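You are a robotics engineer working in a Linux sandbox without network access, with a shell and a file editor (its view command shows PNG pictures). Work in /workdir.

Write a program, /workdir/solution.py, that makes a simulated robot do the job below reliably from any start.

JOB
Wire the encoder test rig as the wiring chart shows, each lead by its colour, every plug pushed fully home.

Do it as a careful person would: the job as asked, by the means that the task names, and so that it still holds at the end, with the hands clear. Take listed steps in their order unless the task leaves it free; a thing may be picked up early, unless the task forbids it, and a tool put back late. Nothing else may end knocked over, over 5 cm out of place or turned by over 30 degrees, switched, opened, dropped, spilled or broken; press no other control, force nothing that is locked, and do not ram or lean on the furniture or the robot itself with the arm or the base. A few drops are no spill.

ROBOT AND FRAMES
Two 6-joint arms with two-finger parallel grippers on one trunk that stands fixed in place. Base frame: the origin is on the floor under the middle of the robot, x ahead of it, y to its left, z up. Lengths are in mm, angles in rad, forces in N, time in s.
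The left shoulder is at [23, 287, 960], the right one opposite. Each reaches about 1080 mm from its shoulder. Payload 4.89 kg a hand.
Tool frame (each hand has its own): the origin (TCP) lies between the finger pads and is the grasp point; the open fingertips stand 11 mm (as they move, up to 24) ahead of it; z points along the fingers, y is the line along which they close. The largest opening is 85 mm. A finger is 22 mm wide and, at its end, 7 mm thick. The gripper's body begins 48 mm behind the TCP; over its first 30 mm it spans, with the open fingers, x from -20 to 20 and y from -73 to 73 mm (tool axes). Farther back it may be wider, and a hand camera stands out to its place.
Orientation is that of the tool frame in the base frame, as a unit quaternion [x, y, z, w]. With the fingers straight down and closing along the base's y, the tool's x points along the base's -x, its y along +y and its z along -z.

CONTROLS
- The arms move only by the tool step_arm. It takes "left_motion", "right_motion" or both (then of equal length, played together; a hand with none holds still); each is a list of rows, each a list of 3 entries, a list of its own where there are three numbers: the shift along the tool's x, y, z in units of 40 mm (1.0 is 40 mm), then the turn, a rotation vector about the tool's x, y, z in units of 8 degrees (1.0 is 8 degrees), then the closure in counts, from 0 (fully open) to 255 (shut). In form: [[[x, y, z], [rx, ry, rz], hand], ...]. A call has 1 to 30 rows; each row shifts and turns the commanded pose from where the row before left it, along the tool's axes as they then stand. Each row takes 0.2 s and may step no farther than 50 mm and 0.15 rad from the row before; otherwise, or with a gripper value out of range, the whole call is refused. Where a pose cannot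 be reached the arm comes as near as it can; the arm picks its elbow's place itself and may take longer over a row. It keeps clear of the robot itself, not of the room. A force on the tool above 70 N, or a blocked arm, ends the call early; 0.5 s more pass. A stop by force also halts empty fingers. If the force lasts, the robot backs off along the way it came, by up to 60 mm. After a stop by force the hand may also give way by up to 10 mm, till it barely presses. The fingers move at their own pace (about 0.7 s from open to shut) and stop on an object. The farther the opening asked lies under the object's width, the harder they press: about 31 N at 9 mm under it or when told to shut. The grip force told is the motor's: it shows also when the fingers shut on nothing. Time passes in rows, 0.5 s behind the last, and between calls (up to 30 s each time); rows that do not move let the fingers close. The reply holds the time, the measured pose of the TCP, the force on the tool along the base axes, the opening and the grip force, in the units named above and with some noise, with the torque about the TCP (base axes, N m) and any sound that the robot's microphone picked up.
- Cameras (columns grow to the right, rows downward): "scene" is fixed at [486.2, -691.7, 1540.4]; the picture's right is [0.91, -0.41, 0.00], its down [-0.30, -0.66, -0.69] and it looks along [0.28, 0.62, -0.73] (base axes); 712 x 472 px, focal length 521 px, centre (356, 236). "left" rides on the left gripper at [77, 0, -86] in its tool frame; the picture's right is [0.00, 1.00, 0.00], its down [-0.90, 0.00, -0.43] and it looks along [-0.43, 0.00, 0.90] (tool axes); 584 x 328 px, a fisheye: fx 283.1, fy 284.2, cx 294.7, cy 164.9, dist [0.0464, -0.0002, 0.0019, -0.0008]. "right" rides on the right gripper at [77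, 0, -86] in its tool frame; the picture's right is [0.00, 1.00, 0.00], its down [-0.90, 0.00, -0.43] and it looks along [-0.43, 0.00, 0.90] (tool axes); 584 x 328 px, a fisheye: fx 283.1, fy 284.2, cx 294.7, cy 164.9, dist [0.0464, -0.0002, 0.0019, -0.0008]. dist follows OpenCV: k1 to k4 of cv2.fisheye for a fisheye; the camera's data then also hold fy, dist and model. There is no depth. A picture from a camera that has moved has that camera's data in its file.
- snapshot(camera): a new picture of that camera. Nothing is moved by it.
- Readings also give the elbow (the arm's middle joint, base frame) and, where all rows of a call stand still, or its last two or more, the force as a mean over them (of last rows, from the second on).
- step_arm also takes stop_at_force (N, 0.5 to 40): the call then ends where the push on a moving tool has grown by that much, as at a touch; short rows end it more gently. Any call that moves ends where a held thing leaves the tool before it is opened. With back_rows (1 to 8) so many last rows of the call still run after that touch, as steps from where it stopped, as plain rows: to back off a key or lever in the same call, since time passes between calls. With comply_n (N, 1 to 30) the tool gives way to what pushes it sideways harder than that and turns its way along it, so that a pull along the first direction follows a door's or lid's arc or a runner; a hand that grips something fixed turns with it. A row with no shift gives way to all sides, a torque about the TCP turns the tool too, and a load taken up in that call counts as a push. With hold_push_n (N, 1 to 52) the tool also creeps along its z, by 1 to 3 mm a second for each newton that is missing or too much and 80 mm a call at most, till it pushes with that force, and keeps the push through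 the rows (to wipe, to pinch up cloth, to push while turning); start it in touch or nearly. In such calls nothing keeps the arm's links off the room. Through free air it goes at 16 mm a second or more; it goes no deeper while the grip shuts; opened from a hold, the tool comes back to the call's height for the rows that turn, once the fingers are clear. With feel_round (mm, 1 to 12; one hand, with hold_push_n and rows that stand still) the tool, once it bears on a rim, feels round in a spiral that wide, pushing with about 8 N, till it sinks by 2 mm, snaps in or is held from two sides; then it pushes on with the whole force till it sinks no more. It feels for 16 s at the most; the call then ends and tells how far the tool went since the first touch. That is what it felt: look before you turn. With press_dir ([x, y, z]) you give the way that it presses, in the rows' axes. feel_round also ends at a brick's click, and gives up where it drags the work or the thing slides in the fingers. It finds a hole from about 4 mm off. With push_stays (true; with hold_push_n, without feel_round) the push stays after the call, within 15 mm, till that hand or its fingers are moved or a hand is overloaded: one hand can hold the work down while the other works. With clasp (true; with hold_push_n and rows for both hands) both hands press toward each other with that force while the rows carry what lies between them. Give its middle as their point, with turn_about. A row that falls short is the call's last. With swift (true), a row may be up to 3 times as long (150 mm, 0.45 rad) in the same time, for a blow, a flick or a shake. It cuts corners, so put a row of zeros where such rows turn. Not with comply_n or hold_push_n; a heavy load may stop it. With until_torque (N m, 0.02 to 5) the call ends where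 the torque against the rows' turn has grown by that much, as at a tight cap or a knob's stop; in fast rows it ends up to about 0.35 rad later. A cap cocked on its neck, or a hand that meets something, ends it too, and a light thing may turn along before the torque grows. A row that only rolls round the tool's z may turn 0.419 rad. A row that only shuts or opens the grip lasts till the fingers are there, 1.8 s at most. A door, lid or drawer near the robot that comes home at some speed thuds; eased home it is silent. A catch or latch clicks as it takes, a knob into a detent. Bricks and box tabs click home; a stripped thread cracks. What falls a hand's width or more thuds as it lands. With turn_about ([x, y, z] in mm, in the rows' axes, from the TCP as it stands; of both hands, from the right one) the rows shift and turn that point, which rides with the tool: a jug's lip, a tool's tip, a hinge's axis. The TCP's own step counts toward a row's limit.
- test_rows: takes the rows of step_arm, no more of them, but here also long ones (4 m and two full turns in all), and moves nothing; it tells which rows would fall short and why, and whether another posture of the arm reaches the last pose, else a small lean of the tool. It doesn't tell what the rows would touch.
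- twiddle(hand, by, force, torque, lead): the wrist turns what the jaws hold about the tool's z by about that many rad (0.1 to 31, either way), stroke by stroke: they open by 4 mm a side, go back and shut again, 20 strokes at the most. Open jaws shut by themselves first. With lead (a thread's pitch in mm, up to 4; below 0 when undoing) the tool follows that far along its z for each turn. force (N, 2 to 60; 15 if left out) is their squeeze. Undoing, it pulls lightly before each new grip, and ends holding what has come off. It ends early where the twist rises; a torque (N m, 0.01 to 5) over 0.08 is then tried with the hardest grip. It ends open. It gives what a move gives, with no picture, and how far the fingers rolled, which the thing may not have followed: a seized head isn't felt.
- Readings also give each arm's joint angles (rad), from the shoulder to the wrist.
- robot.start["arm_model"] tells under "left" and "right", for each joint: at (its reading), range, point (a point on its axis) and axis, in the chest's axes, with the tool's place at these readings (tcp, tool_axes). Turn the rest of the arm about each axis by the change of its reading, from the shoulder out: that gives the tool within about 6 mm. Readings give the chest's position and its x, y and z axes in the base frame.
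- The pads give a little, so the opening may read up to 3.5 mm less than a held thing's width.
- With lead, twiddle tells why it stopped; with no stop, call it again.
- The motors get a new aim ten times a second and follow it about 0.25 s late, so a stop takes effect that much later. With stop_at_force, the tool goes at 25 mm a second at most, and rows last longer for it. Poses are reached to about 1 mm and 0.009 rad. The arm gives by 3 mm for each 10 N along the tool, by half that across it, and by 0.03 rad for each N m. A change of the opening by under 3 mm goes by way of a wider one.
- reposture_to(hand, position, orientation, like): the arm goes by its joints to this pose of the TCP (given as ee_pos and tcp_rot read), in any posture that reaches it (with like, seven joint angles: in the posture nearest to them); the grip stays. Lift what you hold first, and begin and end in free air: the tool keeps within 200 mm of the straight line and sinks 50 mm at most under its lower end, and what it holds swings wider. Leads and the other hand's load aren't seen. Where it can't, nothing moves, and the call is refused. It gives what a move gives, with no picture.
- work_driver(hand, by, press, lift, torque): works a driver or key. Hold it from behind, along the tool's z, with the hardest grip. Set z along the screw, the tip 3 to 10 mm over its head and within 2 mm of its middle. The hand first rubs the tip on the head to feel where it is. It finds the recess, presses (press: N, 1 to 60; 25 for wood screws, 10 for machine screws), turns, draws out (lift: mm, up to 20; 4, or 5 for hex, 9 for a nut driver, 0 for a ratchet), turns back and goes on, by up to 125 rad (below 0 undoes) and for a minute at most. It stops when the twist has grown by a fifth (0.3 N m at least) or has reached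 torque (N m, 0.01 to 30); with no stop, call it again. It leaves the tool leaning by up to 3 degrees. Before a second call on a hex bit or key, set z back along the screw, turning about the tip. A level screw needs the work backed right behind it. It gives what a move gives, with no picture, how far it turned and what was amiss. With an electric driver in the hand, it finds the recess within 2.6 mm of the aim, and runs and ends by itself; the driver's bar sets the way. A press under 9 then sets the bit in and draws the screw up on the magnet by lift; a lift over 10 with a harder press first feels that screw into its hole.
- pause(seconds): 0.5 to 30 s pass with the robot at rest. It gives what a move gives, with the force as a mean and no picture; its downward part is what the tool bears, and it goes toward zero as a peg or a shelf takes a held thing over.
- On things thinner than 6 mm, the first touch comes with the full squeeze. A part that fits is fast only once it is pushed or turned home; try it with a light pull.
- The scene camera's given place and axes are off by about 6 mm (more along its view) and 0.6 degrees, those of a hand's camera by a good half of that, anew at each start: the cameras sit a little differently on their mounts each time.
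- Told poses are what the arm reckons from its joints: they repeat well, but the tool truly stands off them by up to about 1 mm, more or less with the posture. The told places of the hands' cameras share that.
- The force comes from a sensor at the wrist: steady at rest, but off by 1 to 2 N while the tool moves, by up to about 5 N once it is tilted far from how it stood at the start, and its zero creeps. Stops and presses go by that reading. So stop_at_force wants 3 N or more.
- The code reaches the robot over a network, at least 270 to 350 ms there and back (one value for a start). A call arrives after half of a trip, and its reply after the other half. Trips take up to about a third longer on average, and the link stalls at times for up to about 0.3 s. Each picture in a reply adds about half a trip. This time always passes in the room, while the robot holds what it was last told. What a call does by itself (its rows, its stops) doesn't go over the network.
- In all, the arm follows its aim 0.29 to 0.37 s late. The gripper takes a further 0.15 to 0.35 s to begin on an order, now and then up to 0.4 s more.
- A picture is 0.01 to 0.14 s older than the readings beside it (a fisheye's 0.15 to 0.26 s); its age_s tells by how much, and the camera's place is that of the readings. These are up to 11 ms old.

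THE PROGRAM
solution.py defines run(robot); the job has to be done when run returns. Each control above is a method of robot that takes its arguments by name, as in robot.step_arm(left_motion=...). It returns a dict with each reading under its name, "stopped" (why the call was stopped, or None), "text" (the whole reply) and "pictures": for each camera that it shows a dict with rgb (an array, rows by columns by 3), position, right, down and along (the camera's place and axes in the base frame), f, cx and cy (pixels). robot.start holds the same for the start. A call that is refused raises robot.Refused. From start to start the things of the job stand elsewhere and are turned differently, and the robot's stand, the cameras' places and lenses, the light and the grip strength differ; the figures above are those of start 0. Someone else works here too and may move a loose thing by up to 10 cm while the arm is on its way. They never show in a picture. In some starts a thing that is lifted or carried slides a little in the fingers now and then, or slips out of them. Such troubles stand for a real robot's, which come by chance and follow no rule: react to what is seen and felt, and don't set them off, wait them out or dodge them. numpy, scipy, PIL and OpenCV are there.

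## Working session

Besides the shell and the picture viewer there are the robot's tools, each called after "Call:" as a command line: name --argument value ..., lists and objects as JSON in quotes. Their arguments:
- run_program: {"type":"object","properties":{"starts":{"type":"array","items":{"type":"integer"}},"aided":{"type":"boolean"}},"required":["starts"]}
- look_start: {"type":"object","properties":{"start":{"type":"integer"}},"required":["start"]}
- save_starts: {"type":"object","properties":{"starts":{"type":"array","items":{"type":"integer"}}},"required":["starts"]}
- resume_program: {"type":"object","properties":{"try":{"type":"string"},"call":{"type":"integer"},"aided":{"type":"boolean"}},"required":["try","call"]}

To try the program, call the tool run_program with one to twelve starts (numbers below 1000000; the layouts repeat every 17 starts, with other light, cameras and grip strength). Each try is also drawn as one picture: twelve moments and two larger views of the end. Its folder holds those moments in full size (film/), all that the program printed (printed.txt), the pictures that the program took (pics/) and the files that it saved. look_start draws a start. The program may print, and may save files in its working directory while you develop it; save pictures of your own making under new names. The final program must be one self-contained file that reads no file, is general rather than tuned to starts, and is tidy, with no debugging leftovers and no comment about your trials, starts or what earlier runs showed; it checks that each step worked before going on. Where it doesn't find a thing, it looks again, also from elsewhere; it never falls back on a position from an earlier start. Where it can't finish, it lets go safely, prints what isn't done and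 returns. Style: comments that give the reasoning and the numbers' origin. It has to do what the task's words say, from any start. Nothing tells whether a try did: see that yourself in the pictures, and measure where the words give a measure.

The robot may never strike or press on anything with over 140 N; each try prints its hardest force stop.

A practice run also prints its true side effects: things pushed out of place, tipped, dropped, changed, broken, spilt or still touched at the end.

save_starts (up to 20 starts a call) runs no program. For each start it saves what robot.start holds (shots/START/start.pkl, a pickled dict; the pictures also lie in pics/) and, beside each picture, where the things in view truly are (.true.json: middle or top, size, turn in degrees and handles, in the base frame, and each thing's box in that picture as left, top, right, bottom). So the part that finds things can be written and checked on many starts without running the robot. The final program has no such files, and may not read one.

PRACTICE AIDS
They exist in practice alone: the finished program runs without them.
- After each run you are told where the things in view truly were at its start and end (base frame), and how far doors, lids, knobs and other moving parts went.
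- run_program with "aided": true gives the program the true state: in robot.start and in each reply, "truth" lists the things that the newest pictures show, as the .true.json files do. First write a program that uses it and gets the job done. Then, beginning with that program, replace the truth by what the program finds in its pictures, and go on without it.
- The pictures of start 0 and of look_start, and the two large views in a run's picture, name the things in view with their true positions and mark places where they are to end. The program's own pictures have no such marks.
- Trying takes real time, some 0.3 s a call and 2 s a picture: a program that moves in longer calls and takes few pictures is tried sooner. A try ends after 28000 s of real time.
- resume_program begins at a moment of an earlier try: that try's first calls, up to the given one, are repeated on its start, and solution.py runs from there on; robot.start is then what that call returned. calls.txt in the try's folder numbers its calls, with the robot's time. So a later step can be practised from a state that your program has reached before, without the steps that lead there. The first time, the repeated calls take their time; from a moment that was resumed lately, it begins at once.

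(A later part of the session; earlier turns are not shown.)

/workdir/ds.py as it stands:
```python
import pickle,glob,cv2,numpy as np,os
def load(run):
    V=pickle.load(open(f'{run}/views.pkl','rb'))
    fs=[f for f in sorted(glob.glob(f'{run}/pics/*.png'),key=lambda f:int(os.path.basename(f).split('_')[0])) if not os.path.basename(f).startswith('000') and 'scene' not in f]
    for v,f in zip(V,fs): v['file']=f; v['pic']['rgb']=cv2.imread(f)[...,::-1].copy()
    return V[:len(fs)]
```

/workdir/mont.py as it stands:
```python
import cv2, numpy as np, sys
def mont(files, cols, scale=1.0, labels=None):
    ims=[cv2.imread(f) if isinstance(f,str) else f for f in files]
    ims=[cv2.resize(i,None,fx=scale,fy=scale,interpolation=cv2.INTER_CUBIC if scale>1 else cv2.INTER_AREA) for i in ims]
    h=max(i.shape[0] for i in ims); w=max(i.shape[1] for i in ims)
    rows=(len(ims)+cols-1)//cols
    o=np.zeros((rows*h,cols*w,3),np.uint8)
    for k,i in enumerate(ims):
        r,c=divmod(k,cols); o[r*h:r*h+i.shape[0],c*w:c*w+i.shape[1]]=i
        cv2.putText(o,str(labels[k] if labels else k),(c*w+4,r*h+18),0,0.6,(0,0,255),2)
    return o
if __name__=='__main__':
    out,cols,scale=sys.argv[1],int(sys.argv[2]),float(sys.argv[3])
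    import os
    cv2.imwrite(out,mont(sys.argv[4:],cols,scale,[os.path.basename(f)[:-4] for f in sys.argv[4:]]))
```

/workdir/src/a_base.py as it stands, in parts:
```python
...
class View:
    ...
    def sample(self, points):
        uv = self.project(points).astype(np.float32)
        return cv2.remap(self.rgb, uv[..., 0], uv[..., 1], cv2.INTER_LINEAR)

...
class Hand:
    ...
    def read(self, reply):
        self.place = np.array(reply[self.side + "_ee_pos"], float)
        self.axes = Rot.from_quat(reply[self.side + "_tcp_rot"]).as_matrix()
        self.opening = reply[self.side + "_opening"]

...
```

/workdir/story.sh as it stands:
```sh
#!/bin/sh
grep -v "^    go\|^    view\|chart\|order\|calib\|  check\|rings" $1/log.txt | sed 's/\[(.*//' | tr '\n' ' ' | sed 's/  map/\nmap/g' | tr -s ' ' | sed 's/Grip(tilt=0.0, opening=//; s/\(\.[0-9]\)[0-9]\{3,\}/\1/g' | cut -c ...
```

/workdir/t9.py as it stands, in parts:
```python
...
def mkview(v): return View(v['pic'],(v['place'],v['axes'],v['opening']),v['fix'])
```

View /workdir/v/b.png

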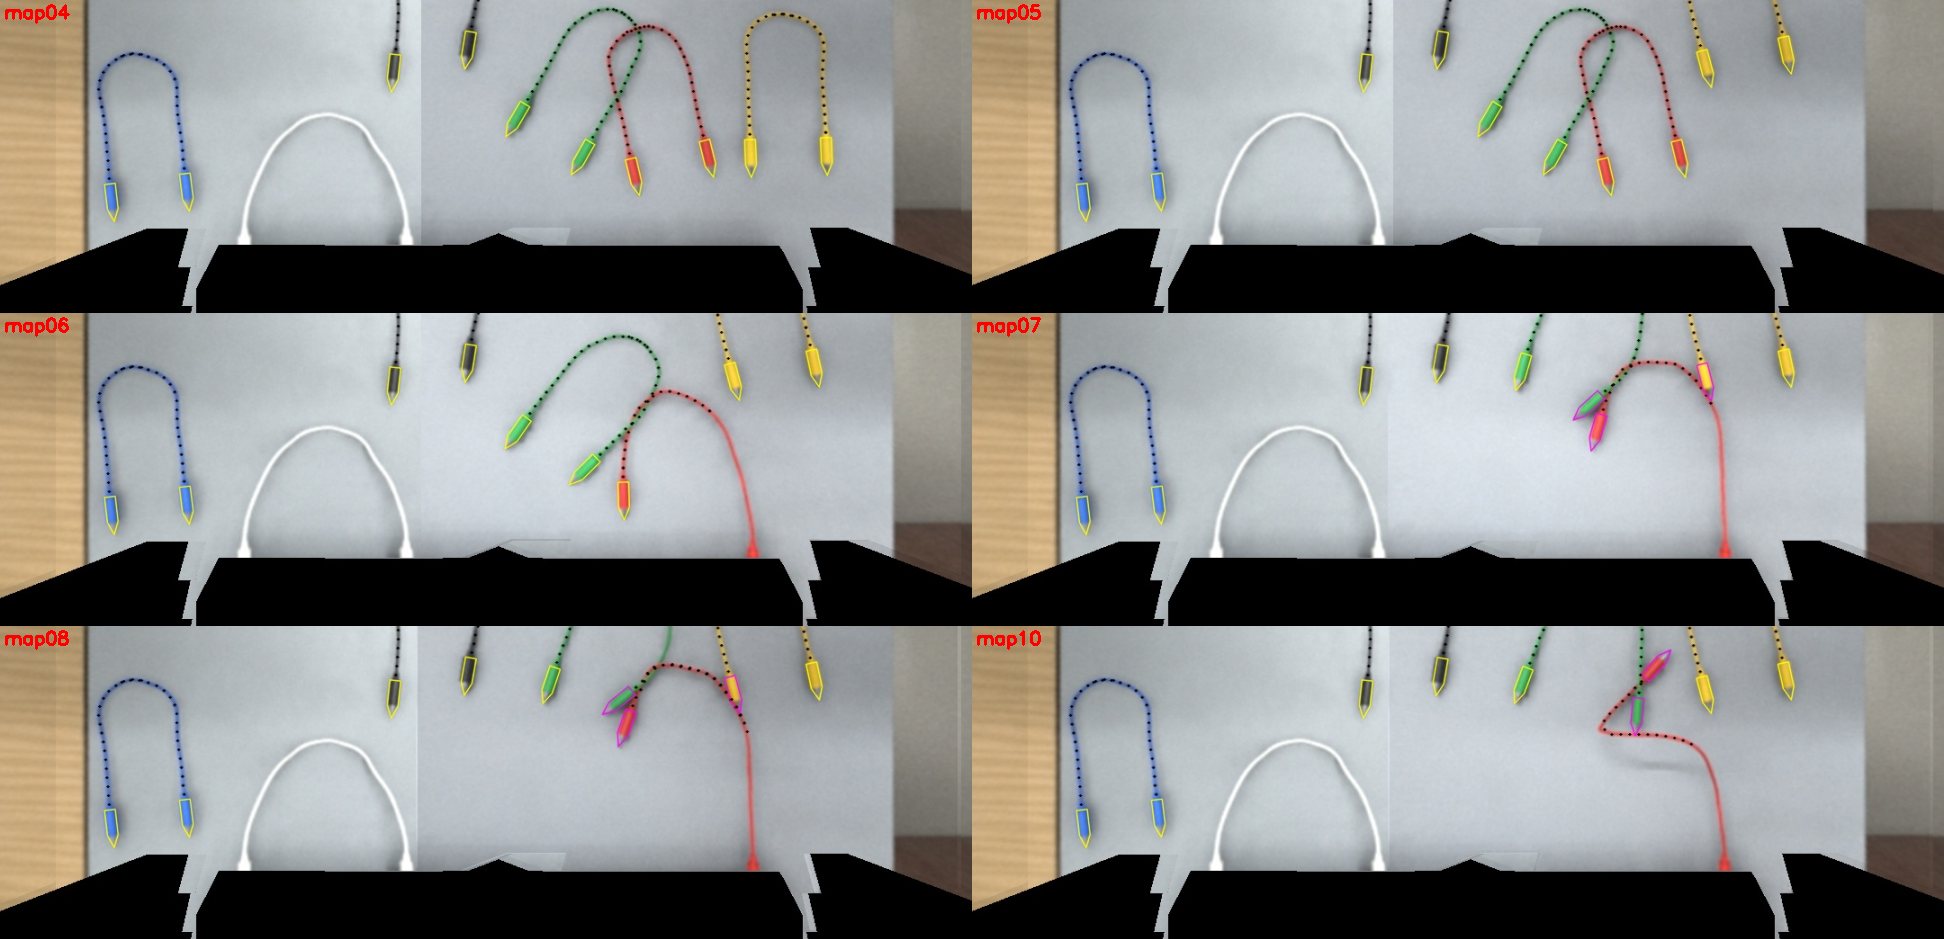

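View /workdir/v/a.png

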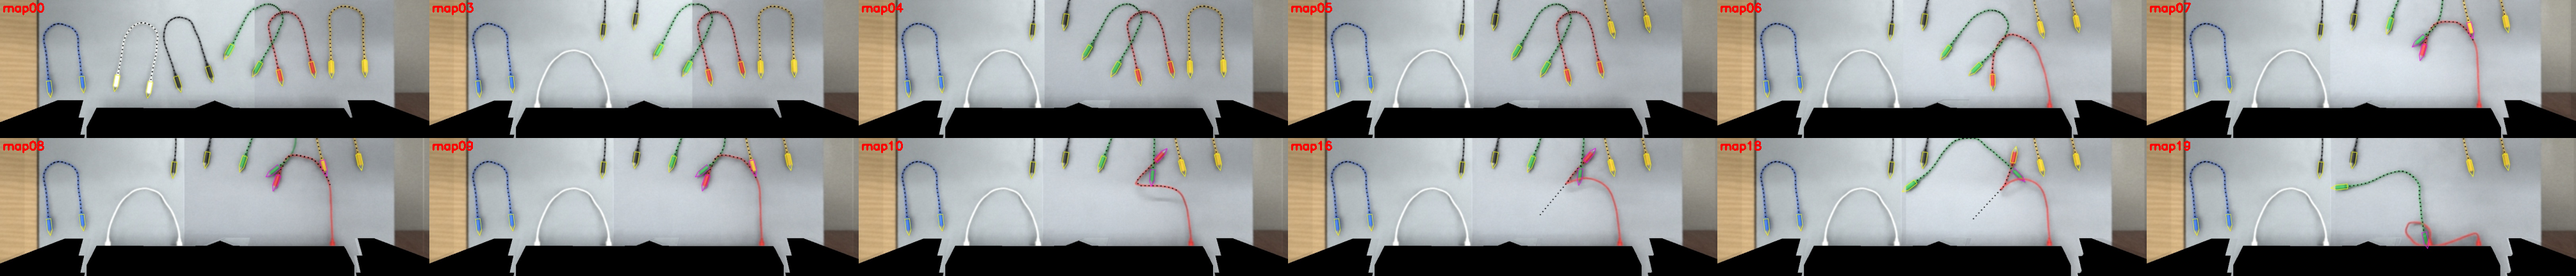

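```bash
cd /workdir && ls -d runs/01[0-3]* | awk -F'start' '{print $2%17, $0}' | sort -n | tr '\n' ';'; python3 - <<'E'
import glob,cv2
from mont import mont
fs={}
for d in sorted(glob.glob('runs/01[123]*')+glob.glob('runs/010*')):
    n=int(d.split('start')[1])%17
    if glob.glob(d+'/map00.jpg'): fs[n]=d+'/map00.jpg'
ks=sorted(fs); print(ks)
cv2.imwrite('v/c.png',mont([cv2.imread(fs[k])[:300,60:1020] for k in ks],3,0.66,ks))
E
```

```text
0 runs/011_start3400;1 runs/012_start3401;1 runs/013_start5101;2 runs/010_start1702;2 runs/011_start3402;2 runs/013_start5102;3 runs/012_start3403;3 runs/013_start5103;4 runs/010_start1704;4 runs/011_start3404;4 runs/012_start3421;4 runs/013_start5104;5 runs/012_start3405;5 runs/013_start5105;6 runs/012_start3406;6 runs/013_start5106;7 runs/012_start3407;8 runs/010_start1708;8 runs/012_start3408;9 runs/010_start1709;9 runs/011_start3409;9 runs/013_start5109;10 runs/010_start1710;10 runs/012_start3410;10 runs/013_start5110;11 runs/013_start5111;12 runs/010_start1712;12 runs/012_start3412;13 runs/010_start1713;13 runs/012_start3413;13 runs/013_start5113;14 runs/013_start5114;15 runs/012_start3415;16 runs/010_start1716;16 runs/012_start3416;16 runs/013_start5116;[0, 1, 2, 3, 4, 5, 6, 7, 8, 9, 10, 11, 12, 13, 14, 15, 16]
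```

View /workdir/v/c.png

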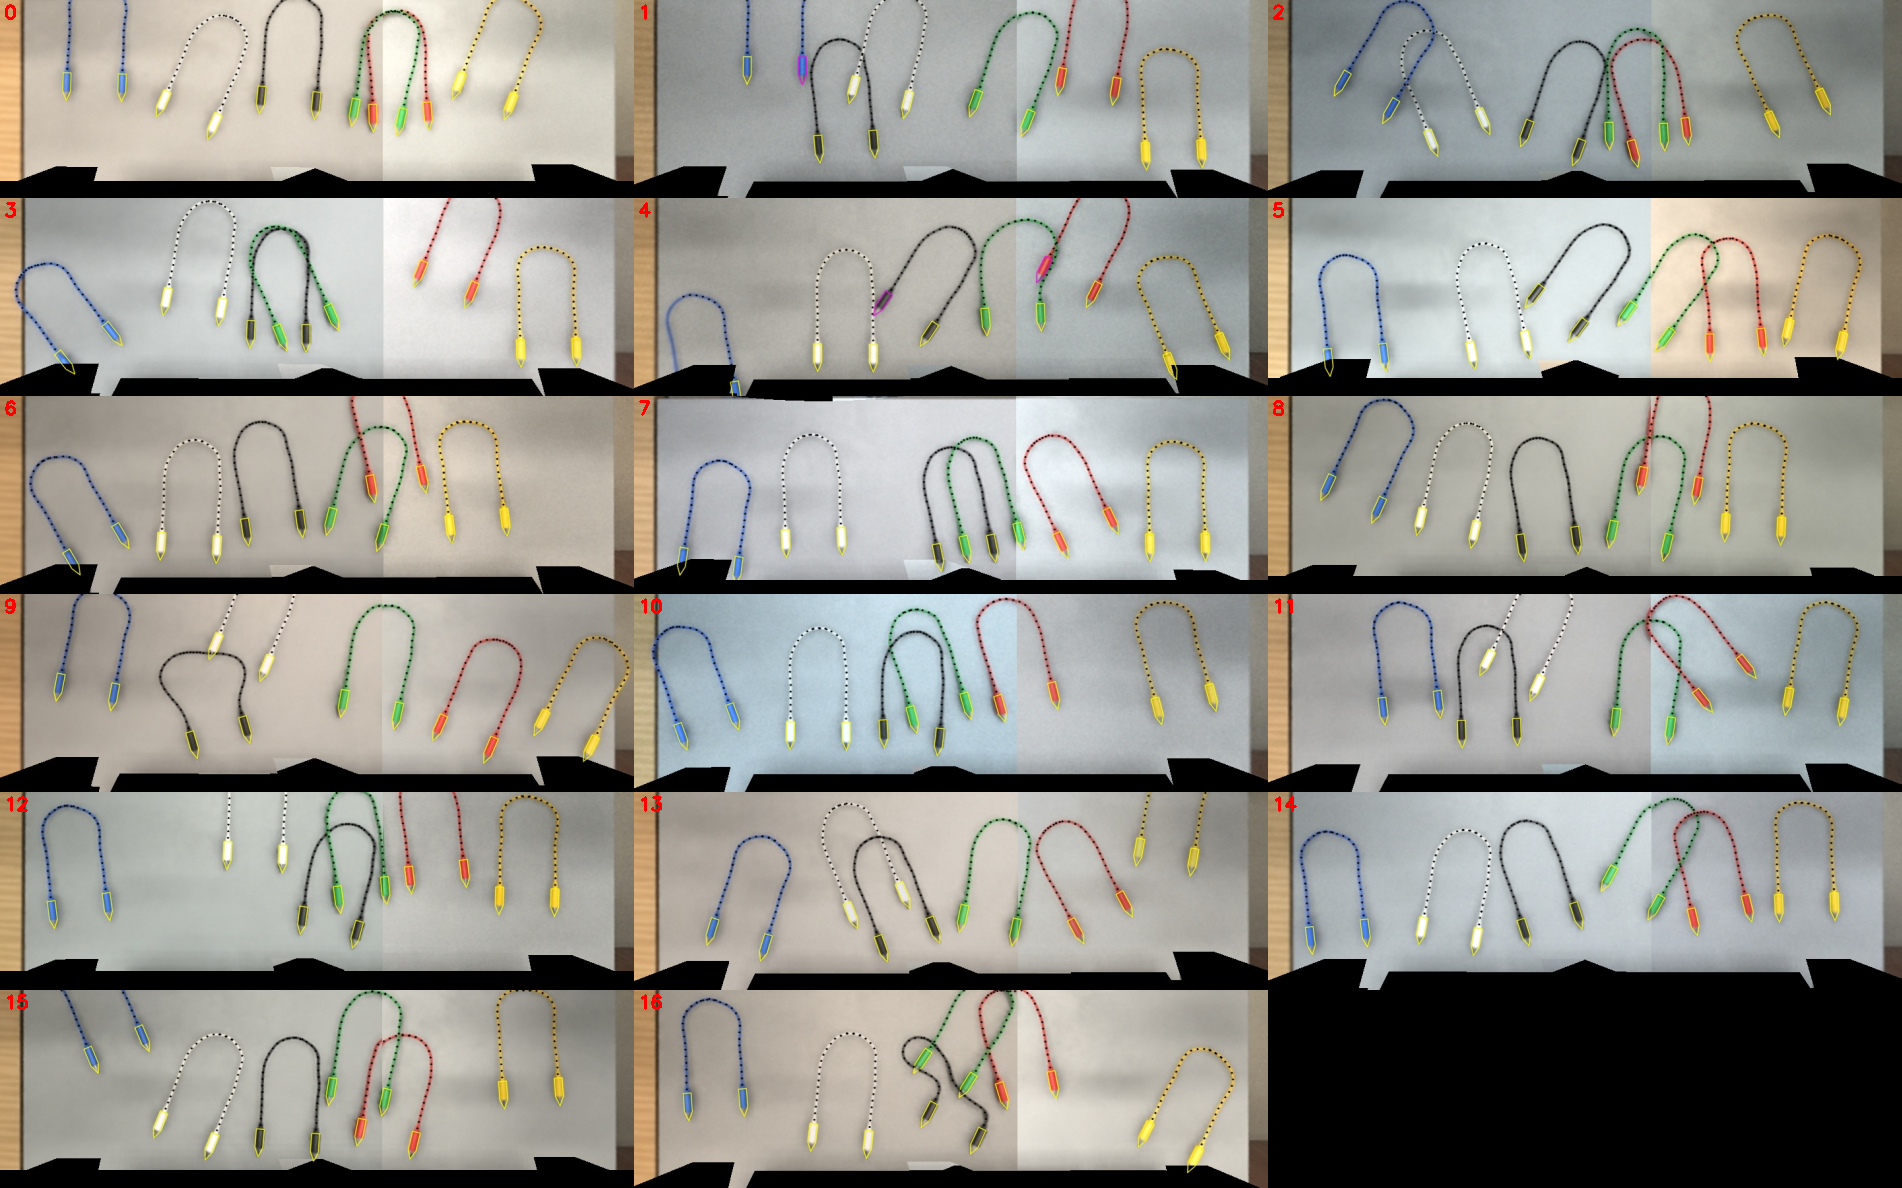

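```bash
cd /workdir && python3 - <<'E'
exec(open('t9.py').read())
V=ds.load('runs/013_start5114')
for i,v in enumerate(V[:48]): print(i,v['tag'],v['side'],v['place'].round(), end=' | ')
ims=[]
for i,v in enumerate(V[:45]):
    if i>18 and (v['tag'] in('near red','near green') or (v['tag']=='top' and v['place'][1]>100)):
        w=mkview(v); 
        x,y=np.meshgrid(np.arange(560,800,0.6),np.arange(40,280,0.6),indexing='ij')
        im=w.sample(np.stack([x,y,0*x+744],-1))[...,::-1].copy(); cv2.putText(im,str(i)+v['tag'],(5,390),0,.6,(0,0,0)); ims.append(im)
cv2.imwrite('v/a.png',mont(ims[:12],4,1.0))
E
```

```text
0  left [ 600.  200. 1000.] | 1  right [ 600. -200. 1000.] | 2 cal left [686. 144. 901.] | 3 cal left [766. 223. 858.] | 4 cal left [765.  62. 857.] | 5 cal left [766. 143. 857.] | 6 cal left [767. 143. 857.] | 7 cal left [746. 143. 857.] | 8 cal left [756. 143. 856.] | 9 gap left [801. 143. 786.] | 10 chart left [ 750.   44. 1002.] | 11 top left [ 710.  213. 1015.] | 12 cal right [ 691. -117.  900.] | 13 cal right [771. -37. 857.] | 14 cal right [ 770. -197.  856.] | 15 cal right [ 770. -117.  857.] | 16 cal right [ 771. -117.  857.] | 17 cal right [ 750. -117.  857.] | 18 cal right [ 761. -117.  856.] | 19 gap right [ 805. -117.  785.] | 20 top right [ 709. -186. 1015.] | 21 near black right [611. -98. 832.] | 22 top right [ 709. -167. 1014.] | 23 near white right [ 775. -150.  833.] | 24 mouth right [798. -82. 792.] | 25 top right [ 710. -165. 1015.] | 26 near white right [ 760. -230.  834.] | 27 mouth right [ 798. -249.  791.] | 28 top right [ 709. -165. 1014.] | 29 top left [ 709.  241. 1015.] | 30 near yellow left [578. 331. 832.] | 31 top left [ 709.  239. 1015.] | 32 near red left [726. 257. 833.] | 33 mouth left [798. 304. 792.] | 34 top left [ 709.  241.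 1014.] | 35 near green left [598. 191. 832.] | 36 top left [ 710.  237. 1013.] | 37 near green left [574. 216. 833.] | 38 top left [ 710.  236. 1015.] | 39 near red left [604. 217. 832.] | 40 top left [ 710.  237. 1014.] | 41 near red left [605. 221. 832.] | 42 top left [ 708.  236. 1014.] | 43 near red left [652. 190. 832.] | 44 top left [ 709.  247. 1014.] | 45 near red left [657. 182. 833.] | 46 top left [ 710.  247. 1014.] | 47 near red left [683. 191. 832.] | 
```

View /workdir/v/a.png

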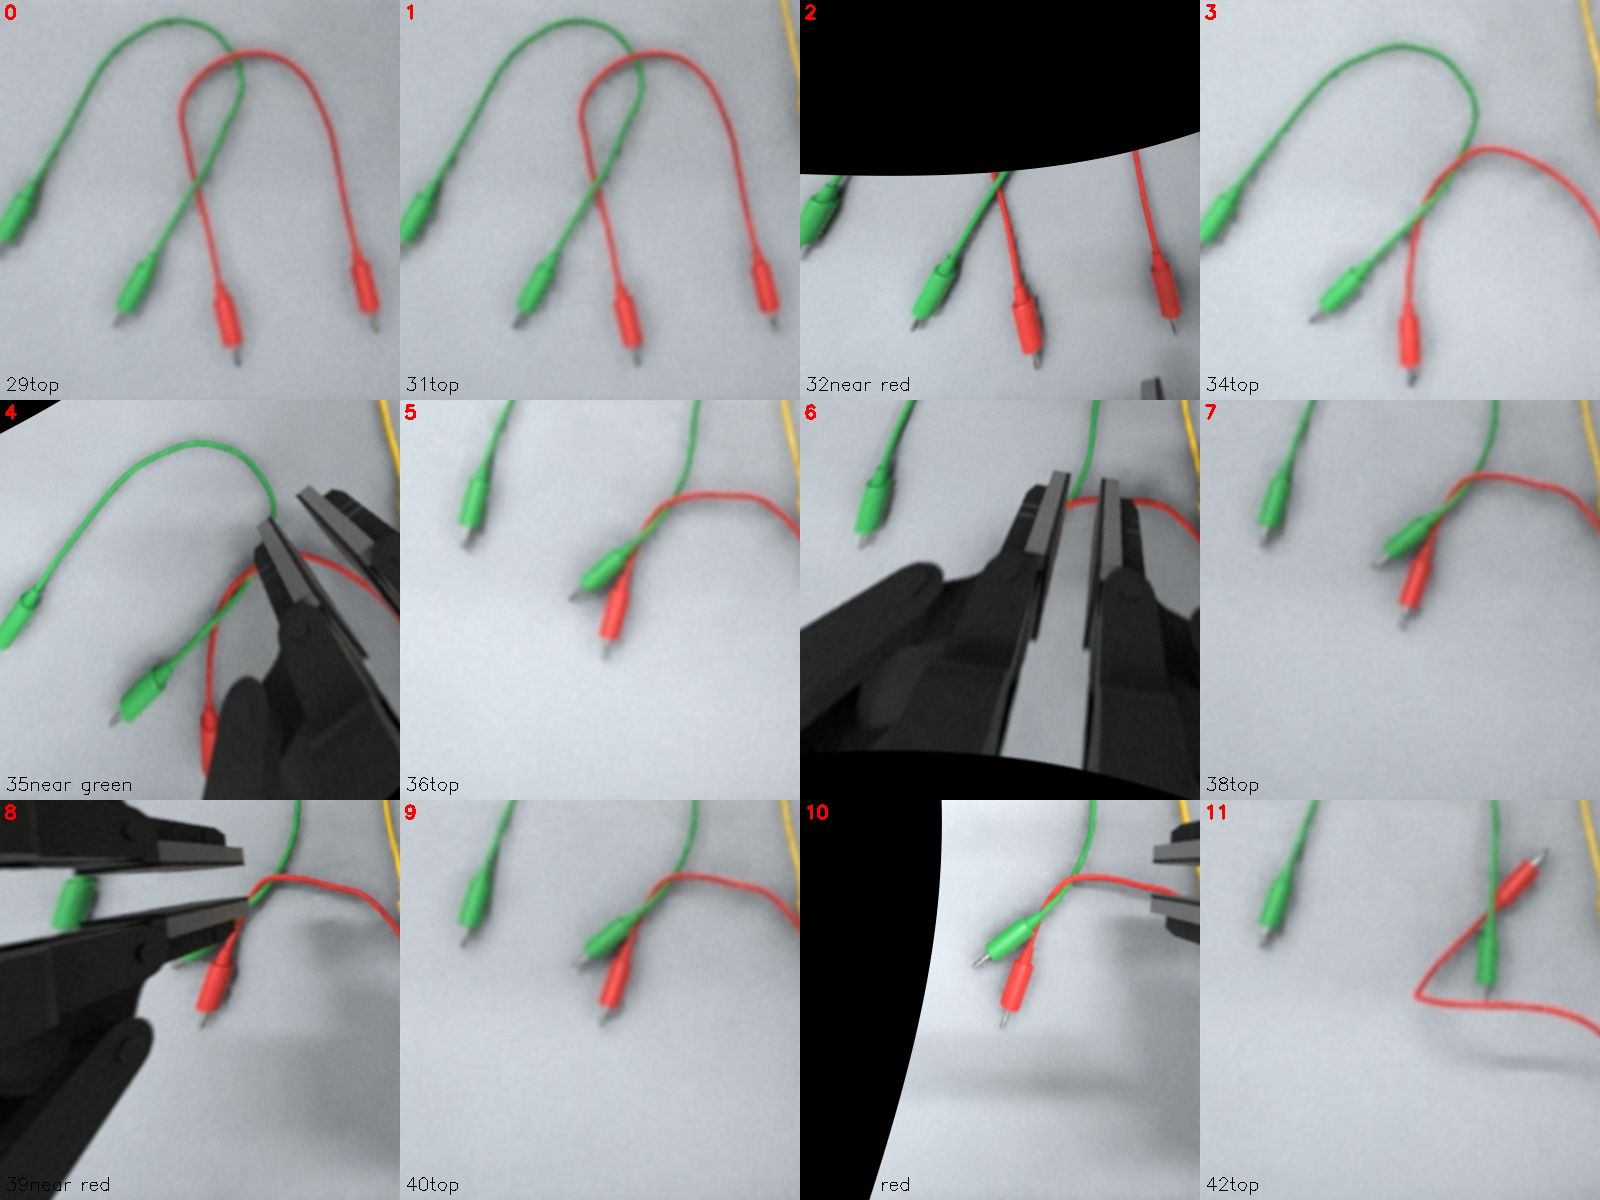

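```bash
cd /workdir && cat > t19.py <<'E'
import glob,re,ast,sys,cv2
from mont import mont
ev=[]
for d in sorted(sum([glob.glob(a) for a in sys.argv[1:]],[])):
    try: L=open(d+'/log.txt').read().split('\n')
    except: continue
    seated={}; cur=None; plugs=[]
    for i,l in enumerate(L):
        m=re.match(r'  map (\d+) (.*)',l)
        if m: cur=int(m.group(1)); plugs=ast.literal_eval(m.group(2))
        if l.startswith('CONNECT'): last=l.split()[1]; u=[p for p in plugs if p[0]==last]
        if l.startswith('  depth2'): seated[last]=seated.get(last,0)+1
        if l.startswith('DRAW'):
            c=l.split()[1]
            under={o:k for p in plugs if p[0]==c for o,k in p[4].items()}
            over={p[0]:p[4][c] for p in plugs if c in p[4]}
            if under or over or seated.get(c): ev.append((d,cur,c,seated.get(c,0),{o:(k,seated.get(o,0)) for o,k in under.items()},{o:(k,seated.get(o,0)) for o,k in over.items()}))
for n,e in enumerate(ev): print(n,e[0][5:],*e[1:4],'under',e[4],'over',e[5])
import pickle; pickle.dump(ev,open('v/ev.pkl','wb'))
E
python3 t19.py 'runs/01[0-3]*'
```

```text
0 011_start3400 8 green 0 under {'red': (13, 2)} over {}
1 011_start3402 1 blue 0 under {} over {'white': (15, 0)}
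2 011_start3402 5 green 0 under {} over {'red': (23, 0)}
3 011_start3402 9 green 0 under {} over {'red': (21, 1)}
4 011_start3409 4 black 0 under {'white': (27, 0)} over {}
5 011_start3409 6 black 0 under {'white': (24, 0)} over {}
6 012_start3401 5 black 0 under {'white': (23, 0)} over {}
7 012_start3401 6 black 0 under {'white': (14, 0)} over {}
8 012_start3403 5 green 0 under {'black': (14, 0)} over {'black': (12, 0)}
9 012_start3403 6 green 0 under {'black': (15, 0)} over {'black': (13, 0)}
10 012_start3403 8 black 0 under {'green': (29, 0)} over {'green': (9, 0)}
11 012_start3403 9 black 0 under {'green': (21, 0)} over {'green': (6, 0)}
12 012_start3403 10 black 0 under {'green': (22, 0)} over {'green': (6, 0)}
13 012_start3403 19 white 0 under {} over {'black': (35, 3)}
14 012_start3403 21 green 0 under {} over {'black': (19, 4)}
15 012_start3405 1 green 0 under {'red': (16, 0)} over {}
16 012_start3405 15 green 0 under {'red': (1, 2)} over {}
17 012_start3405 16 green 0 under {'red': (0, 2)} over {}
18 012_start3406 4 red 0 under {} over {'green': (24, 0)}
19 012_start3406 7 red 0 under {} over {'green': (33, 1)}
20 012_start3406 13 red 0 under {'green': (14, 4)} over {'green': (15, 4)}
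21 012_start3407 7 green 0 under {} over {'black': (35, 0)}
22 012_start3407 9 green 0 under {} over {'black': (32, 1)}
23 012_start3410 0 black 0 under {} over {'green': (18, 0)}
24 012_start3410 4 black 0 under {} over {'green': (23, 1)}
25 012_start3412 1 green 0 under {} over {'black': (23, 0)}
26 012_start3413 4 black 0 under {} over {'white': (15, 0)}
27 012_start3413 5 black 0 under {} over {'white': (31, 0)}
28 012_start3413 6 black 0 under {} over {'white': (31, 0)}
29 012_start3415 6 green 0 under {} over {'red': (15, 1)}
30 012_start3416 4 green 0 under {'red': (30, 0)} over {'red': (33, 0), 'black': (14, 0)}
31 012_start3416 10 green 0 under {} over {'black': (29, 1)}
32 012_start3421 3 green 0 under {} over {'red': (4, 0)}
33 012_start3421 19 green 0 under {'red': (13, 2)} over {}
34 012_start3421 23 blue 0 under {'black': (3, 2)} over {}
35 013_start5101 5 black 0 under {'white': (24, 0)} over {}
36 013_start5101 6 black 0 under {'white': (14, 0)} over {}
37 013_start5102 1 blue 0 under {} over {'white': (15, 0)}
38 013_start5102 5 green 0 under {} over {'red': (23, 0)}
39 013_start5102 8 green 0 under {} over {'red': (20, 1)}
40 013_start5102 9 green 0 under {} over {'red': (19, 1)}
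41 013_start5103 5 green 0 under {'black': (14, 0)} over {'black': (12, 0)}
42 013_start5103 7 black 0 under {'green': (27, 0)} over {'green': (8, 0)}
43 013_start5103 8 black 0 under {'green': (20, 0)} over {'green': (5, 0)}
44 013_start5103 12 green 0 under {'black': (6, 0)} over {'black': (25, 0), 'white': (34, 0)}
45 013_start5103 16 black 0 under {} over {'green': (35, 0)}
46 013_start5104 5 green 0 under {} over {'red': (4, 0)}
47 013_start5106 4 red 0 under {} over {'green': (23, 0)}
48 013_start5106 7 red 0 under {} over {'green': (33, 1)}
49 013_start5106 14 red 0 under {} over {'green': (28, 1)}
50 013_start5109 6 black 0 under {'white': (24, 0)} over {}
51 013_start5110 0 black 0 under {} over {'green': (18, 0)}
52 013_start5110 4 black 0 under {} over {'green': (22, 1)}
53 013_start5111 5 black 0 under {'white': (28, 0)} over {}
54 013_start5111 6 black 0 under {'white': (20, 0)} over {}
55 013_start5113 4 black 0 under {} over {'white': (14, 0)}
56 013_start5113 5 black 0 under {} over {'white': (30, 0)}
57 013_start5114 6 green 0 under {'red': (17, 1)} over {'red': (12, 1)}
58 013_start5114 7 green 0 under {'red': (8, 1)} over {'red': (6, 1)}
59 013_start5114 8 red 1 under {'green': (6, 0)} over {'green': (4, 0)}
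60 013_start5114 9 red 1 under {'green': (6, 0)} over {'green': (5, 0)}
61 013_start5114 21 green 0 under {'red': (2, 2)} over {}
62 013_start5116 4 green 0 under {'red': (31, 0)} over {'red': (33, 0), 'black': (15, 0)}
63 013_start5116 10 green 0 under {'black': (2, 1)} over {'black': (30, 1)}
64 013_start5116 11 green 0 under {} over {'black': (28, 1)}
```

```bash
cd /workdir && cat > seq.py <<'E'
import sys,cv2,glob,os
from mont import mont
out,run,y0,y1,cols=sys.argv[1],sys.argv[2],int(sys.argv[3]),int(sys.argv[4]),int(sys.argv[5])
ks=[]
for a in sys.argv[6:]:
    ks+=list(range(int(a.split('-')[0]),int(a.split('-')[-1])+1))
ks=[k for k in ks if os.path.exists(f'{run}/map{k:02d}.jpg')]
sc=min(1.0,1900/cols/(y1-y0))
cv2.imwrite(out,mont([cv2.imread(f'{run}/map{k:02d}.jpg')[:290,y0:y1] for k in ks],cols,sc,ks))
E
python3 seq.py v/a.png runs/013_start5103 250 750 4 4-27; ./story.sh runs/013_start5103 110 | sed -n 5,36p
```

```text
map 3 CONNECT red +5V left [725.42 17.6 -1.09] near 0.93 [ 0.45 -0.73 -0. ] [] touch -0.1 depth [15.64 -0.22 -
map 4 
map 5 DRAW green [ 816.38 -194.07 0.36] k 7 by 132.1 13.2 132.1 near 0.84 [ 0.39 -0.92 0. ] [] touch 0.26 
map 6 
map 7 DRAW black [ 815.85 -152.34 -0.08] k 29 by 131.6 0.0 64.1 near 0.78 [-0.89 0.45 0.12] [] touch -0.04 
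map 8 DRAW black [ 750.49 -150.6 -0.16] k 11 by 66.2 -33.1 66.2 near 0.84 [ 0.07 0.5 -0.06] ['green'] 
map 9 NUDGE black SHIFT black [ 743.19 -227.28 -0.09] to [ 724.19 -307.28 -0.39] wish [ 743.19 -297.28] 17.5, 
map 10 NUDGE black SHIFT green [ 669. -215.4 0.42] to [ 679.19 -315.4 -0.45] wish [ 684.19 -285.4 ] 17.5, widt
map 11 
map 12 DRAW green [ 724.98 -133.95 0.21] k 16 by 40.7 20.3 40.7 near 0.85 [0. 0. 0.] [] touch 1.36 
map 13 
map 14 CONNECT white GND right [ 777.54 -281.93 -0.18] near 0.92 [ 1.13 -0.68 -0.01] [] touch -0.1 depth [15.7
map 15 CONNECT white COM right [ 766.35 -370.15 -0.39] near 0.92 [ 0.76 -0.41 0.01] [] touch 0.1 depth [14.99 
map 16 DRAW black [ 757.69 -319.46 -0.23] k 24 by 70.3 35.1 49.4 near 0.84 [-0.27 -0.42 0. ] [] touch 0.06 
map 17 CONNECT green A right [ 675.14 -135.32 0.65] near 0.93 [ 1.36 0.43 -0.01] [] touch 0.0 depth [15.78 -0.
map 18 SHIFT green [ 705.79 -314.58 -0.95] to [ 694.19 -337.7 -0.44] wish [ 705.79 -327.7 ] 11.0, width=4.0) c
map 19 SHIFT green [ 613.52 -288.15 -1.64] to [ 664.19 -298.15 -0.34] wish [ 689.19 -288.15] 17.5, width=12.0)
map 20 CONNECT green CH1 right [ 668.36 -300.09 -0.65] near 0.93 [ 0.34 -0.62 0.01] [] touch -0.1 depth [14.61
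map 21 SHIFT black [ 760.36 -254.64 -0.88] to [694.19 0.3 0.7 ] wish [689.19 0.3 ] 11.0, width=4.0) cost 0.5 n
map 22 CONNECT black V- right [ 713.43 -279.52 -0.92] near 0.93 [-0.42 -0.49 -0.01] [] touch 0.0 depth [14.99 
map 23 CONNECT black 0V right [696.5 1.99 1.17] near 0.86 [0.12 0.29 0.01] [] touch 0.2 depth [15.3 0.3 -0.78]
map 24 
map 25 SHIFT blue [ 812.9 -449.56 0.67] to [ 694.19 -238.7 0.69] wish [ 689.19 -238.7 ] 17.5, width=12.0) cost
map 26 CONNECT blue CH2 right [ 814.97 -467.7 -0.49] near 0.93 [ 0.93 -0.75 0. ] [] touch 0.0 depth [15.21 0.0
map 27 CONNECT blue B right [ 694.66 -238.99 1.29] near 0.93 [ 0.83 0.78 -0.01] [] touch 0.0 depth [15.9 0.35 
map 28 
map 29 SHIFT yellow [682.9 166.95 0.02] to [679.19 -21.2 -0.69] wish [689.19 -21.2 ] 17.5, width=12.0) cost 1.
map 30 CONNECT yellow OUT left [672.25 248.92 0.76] near 0.93 [ 0.91 0.58 -0.02] [] touch 0.1 depth [14.84 0.5
map 31 CONNECT yellow V+ right [682.27 -20.54 -1.37] near 0.93 [-1.02 -0.65 0. ] [] touch 0.0 depth [15.61 0.2
map 32 [] 
```

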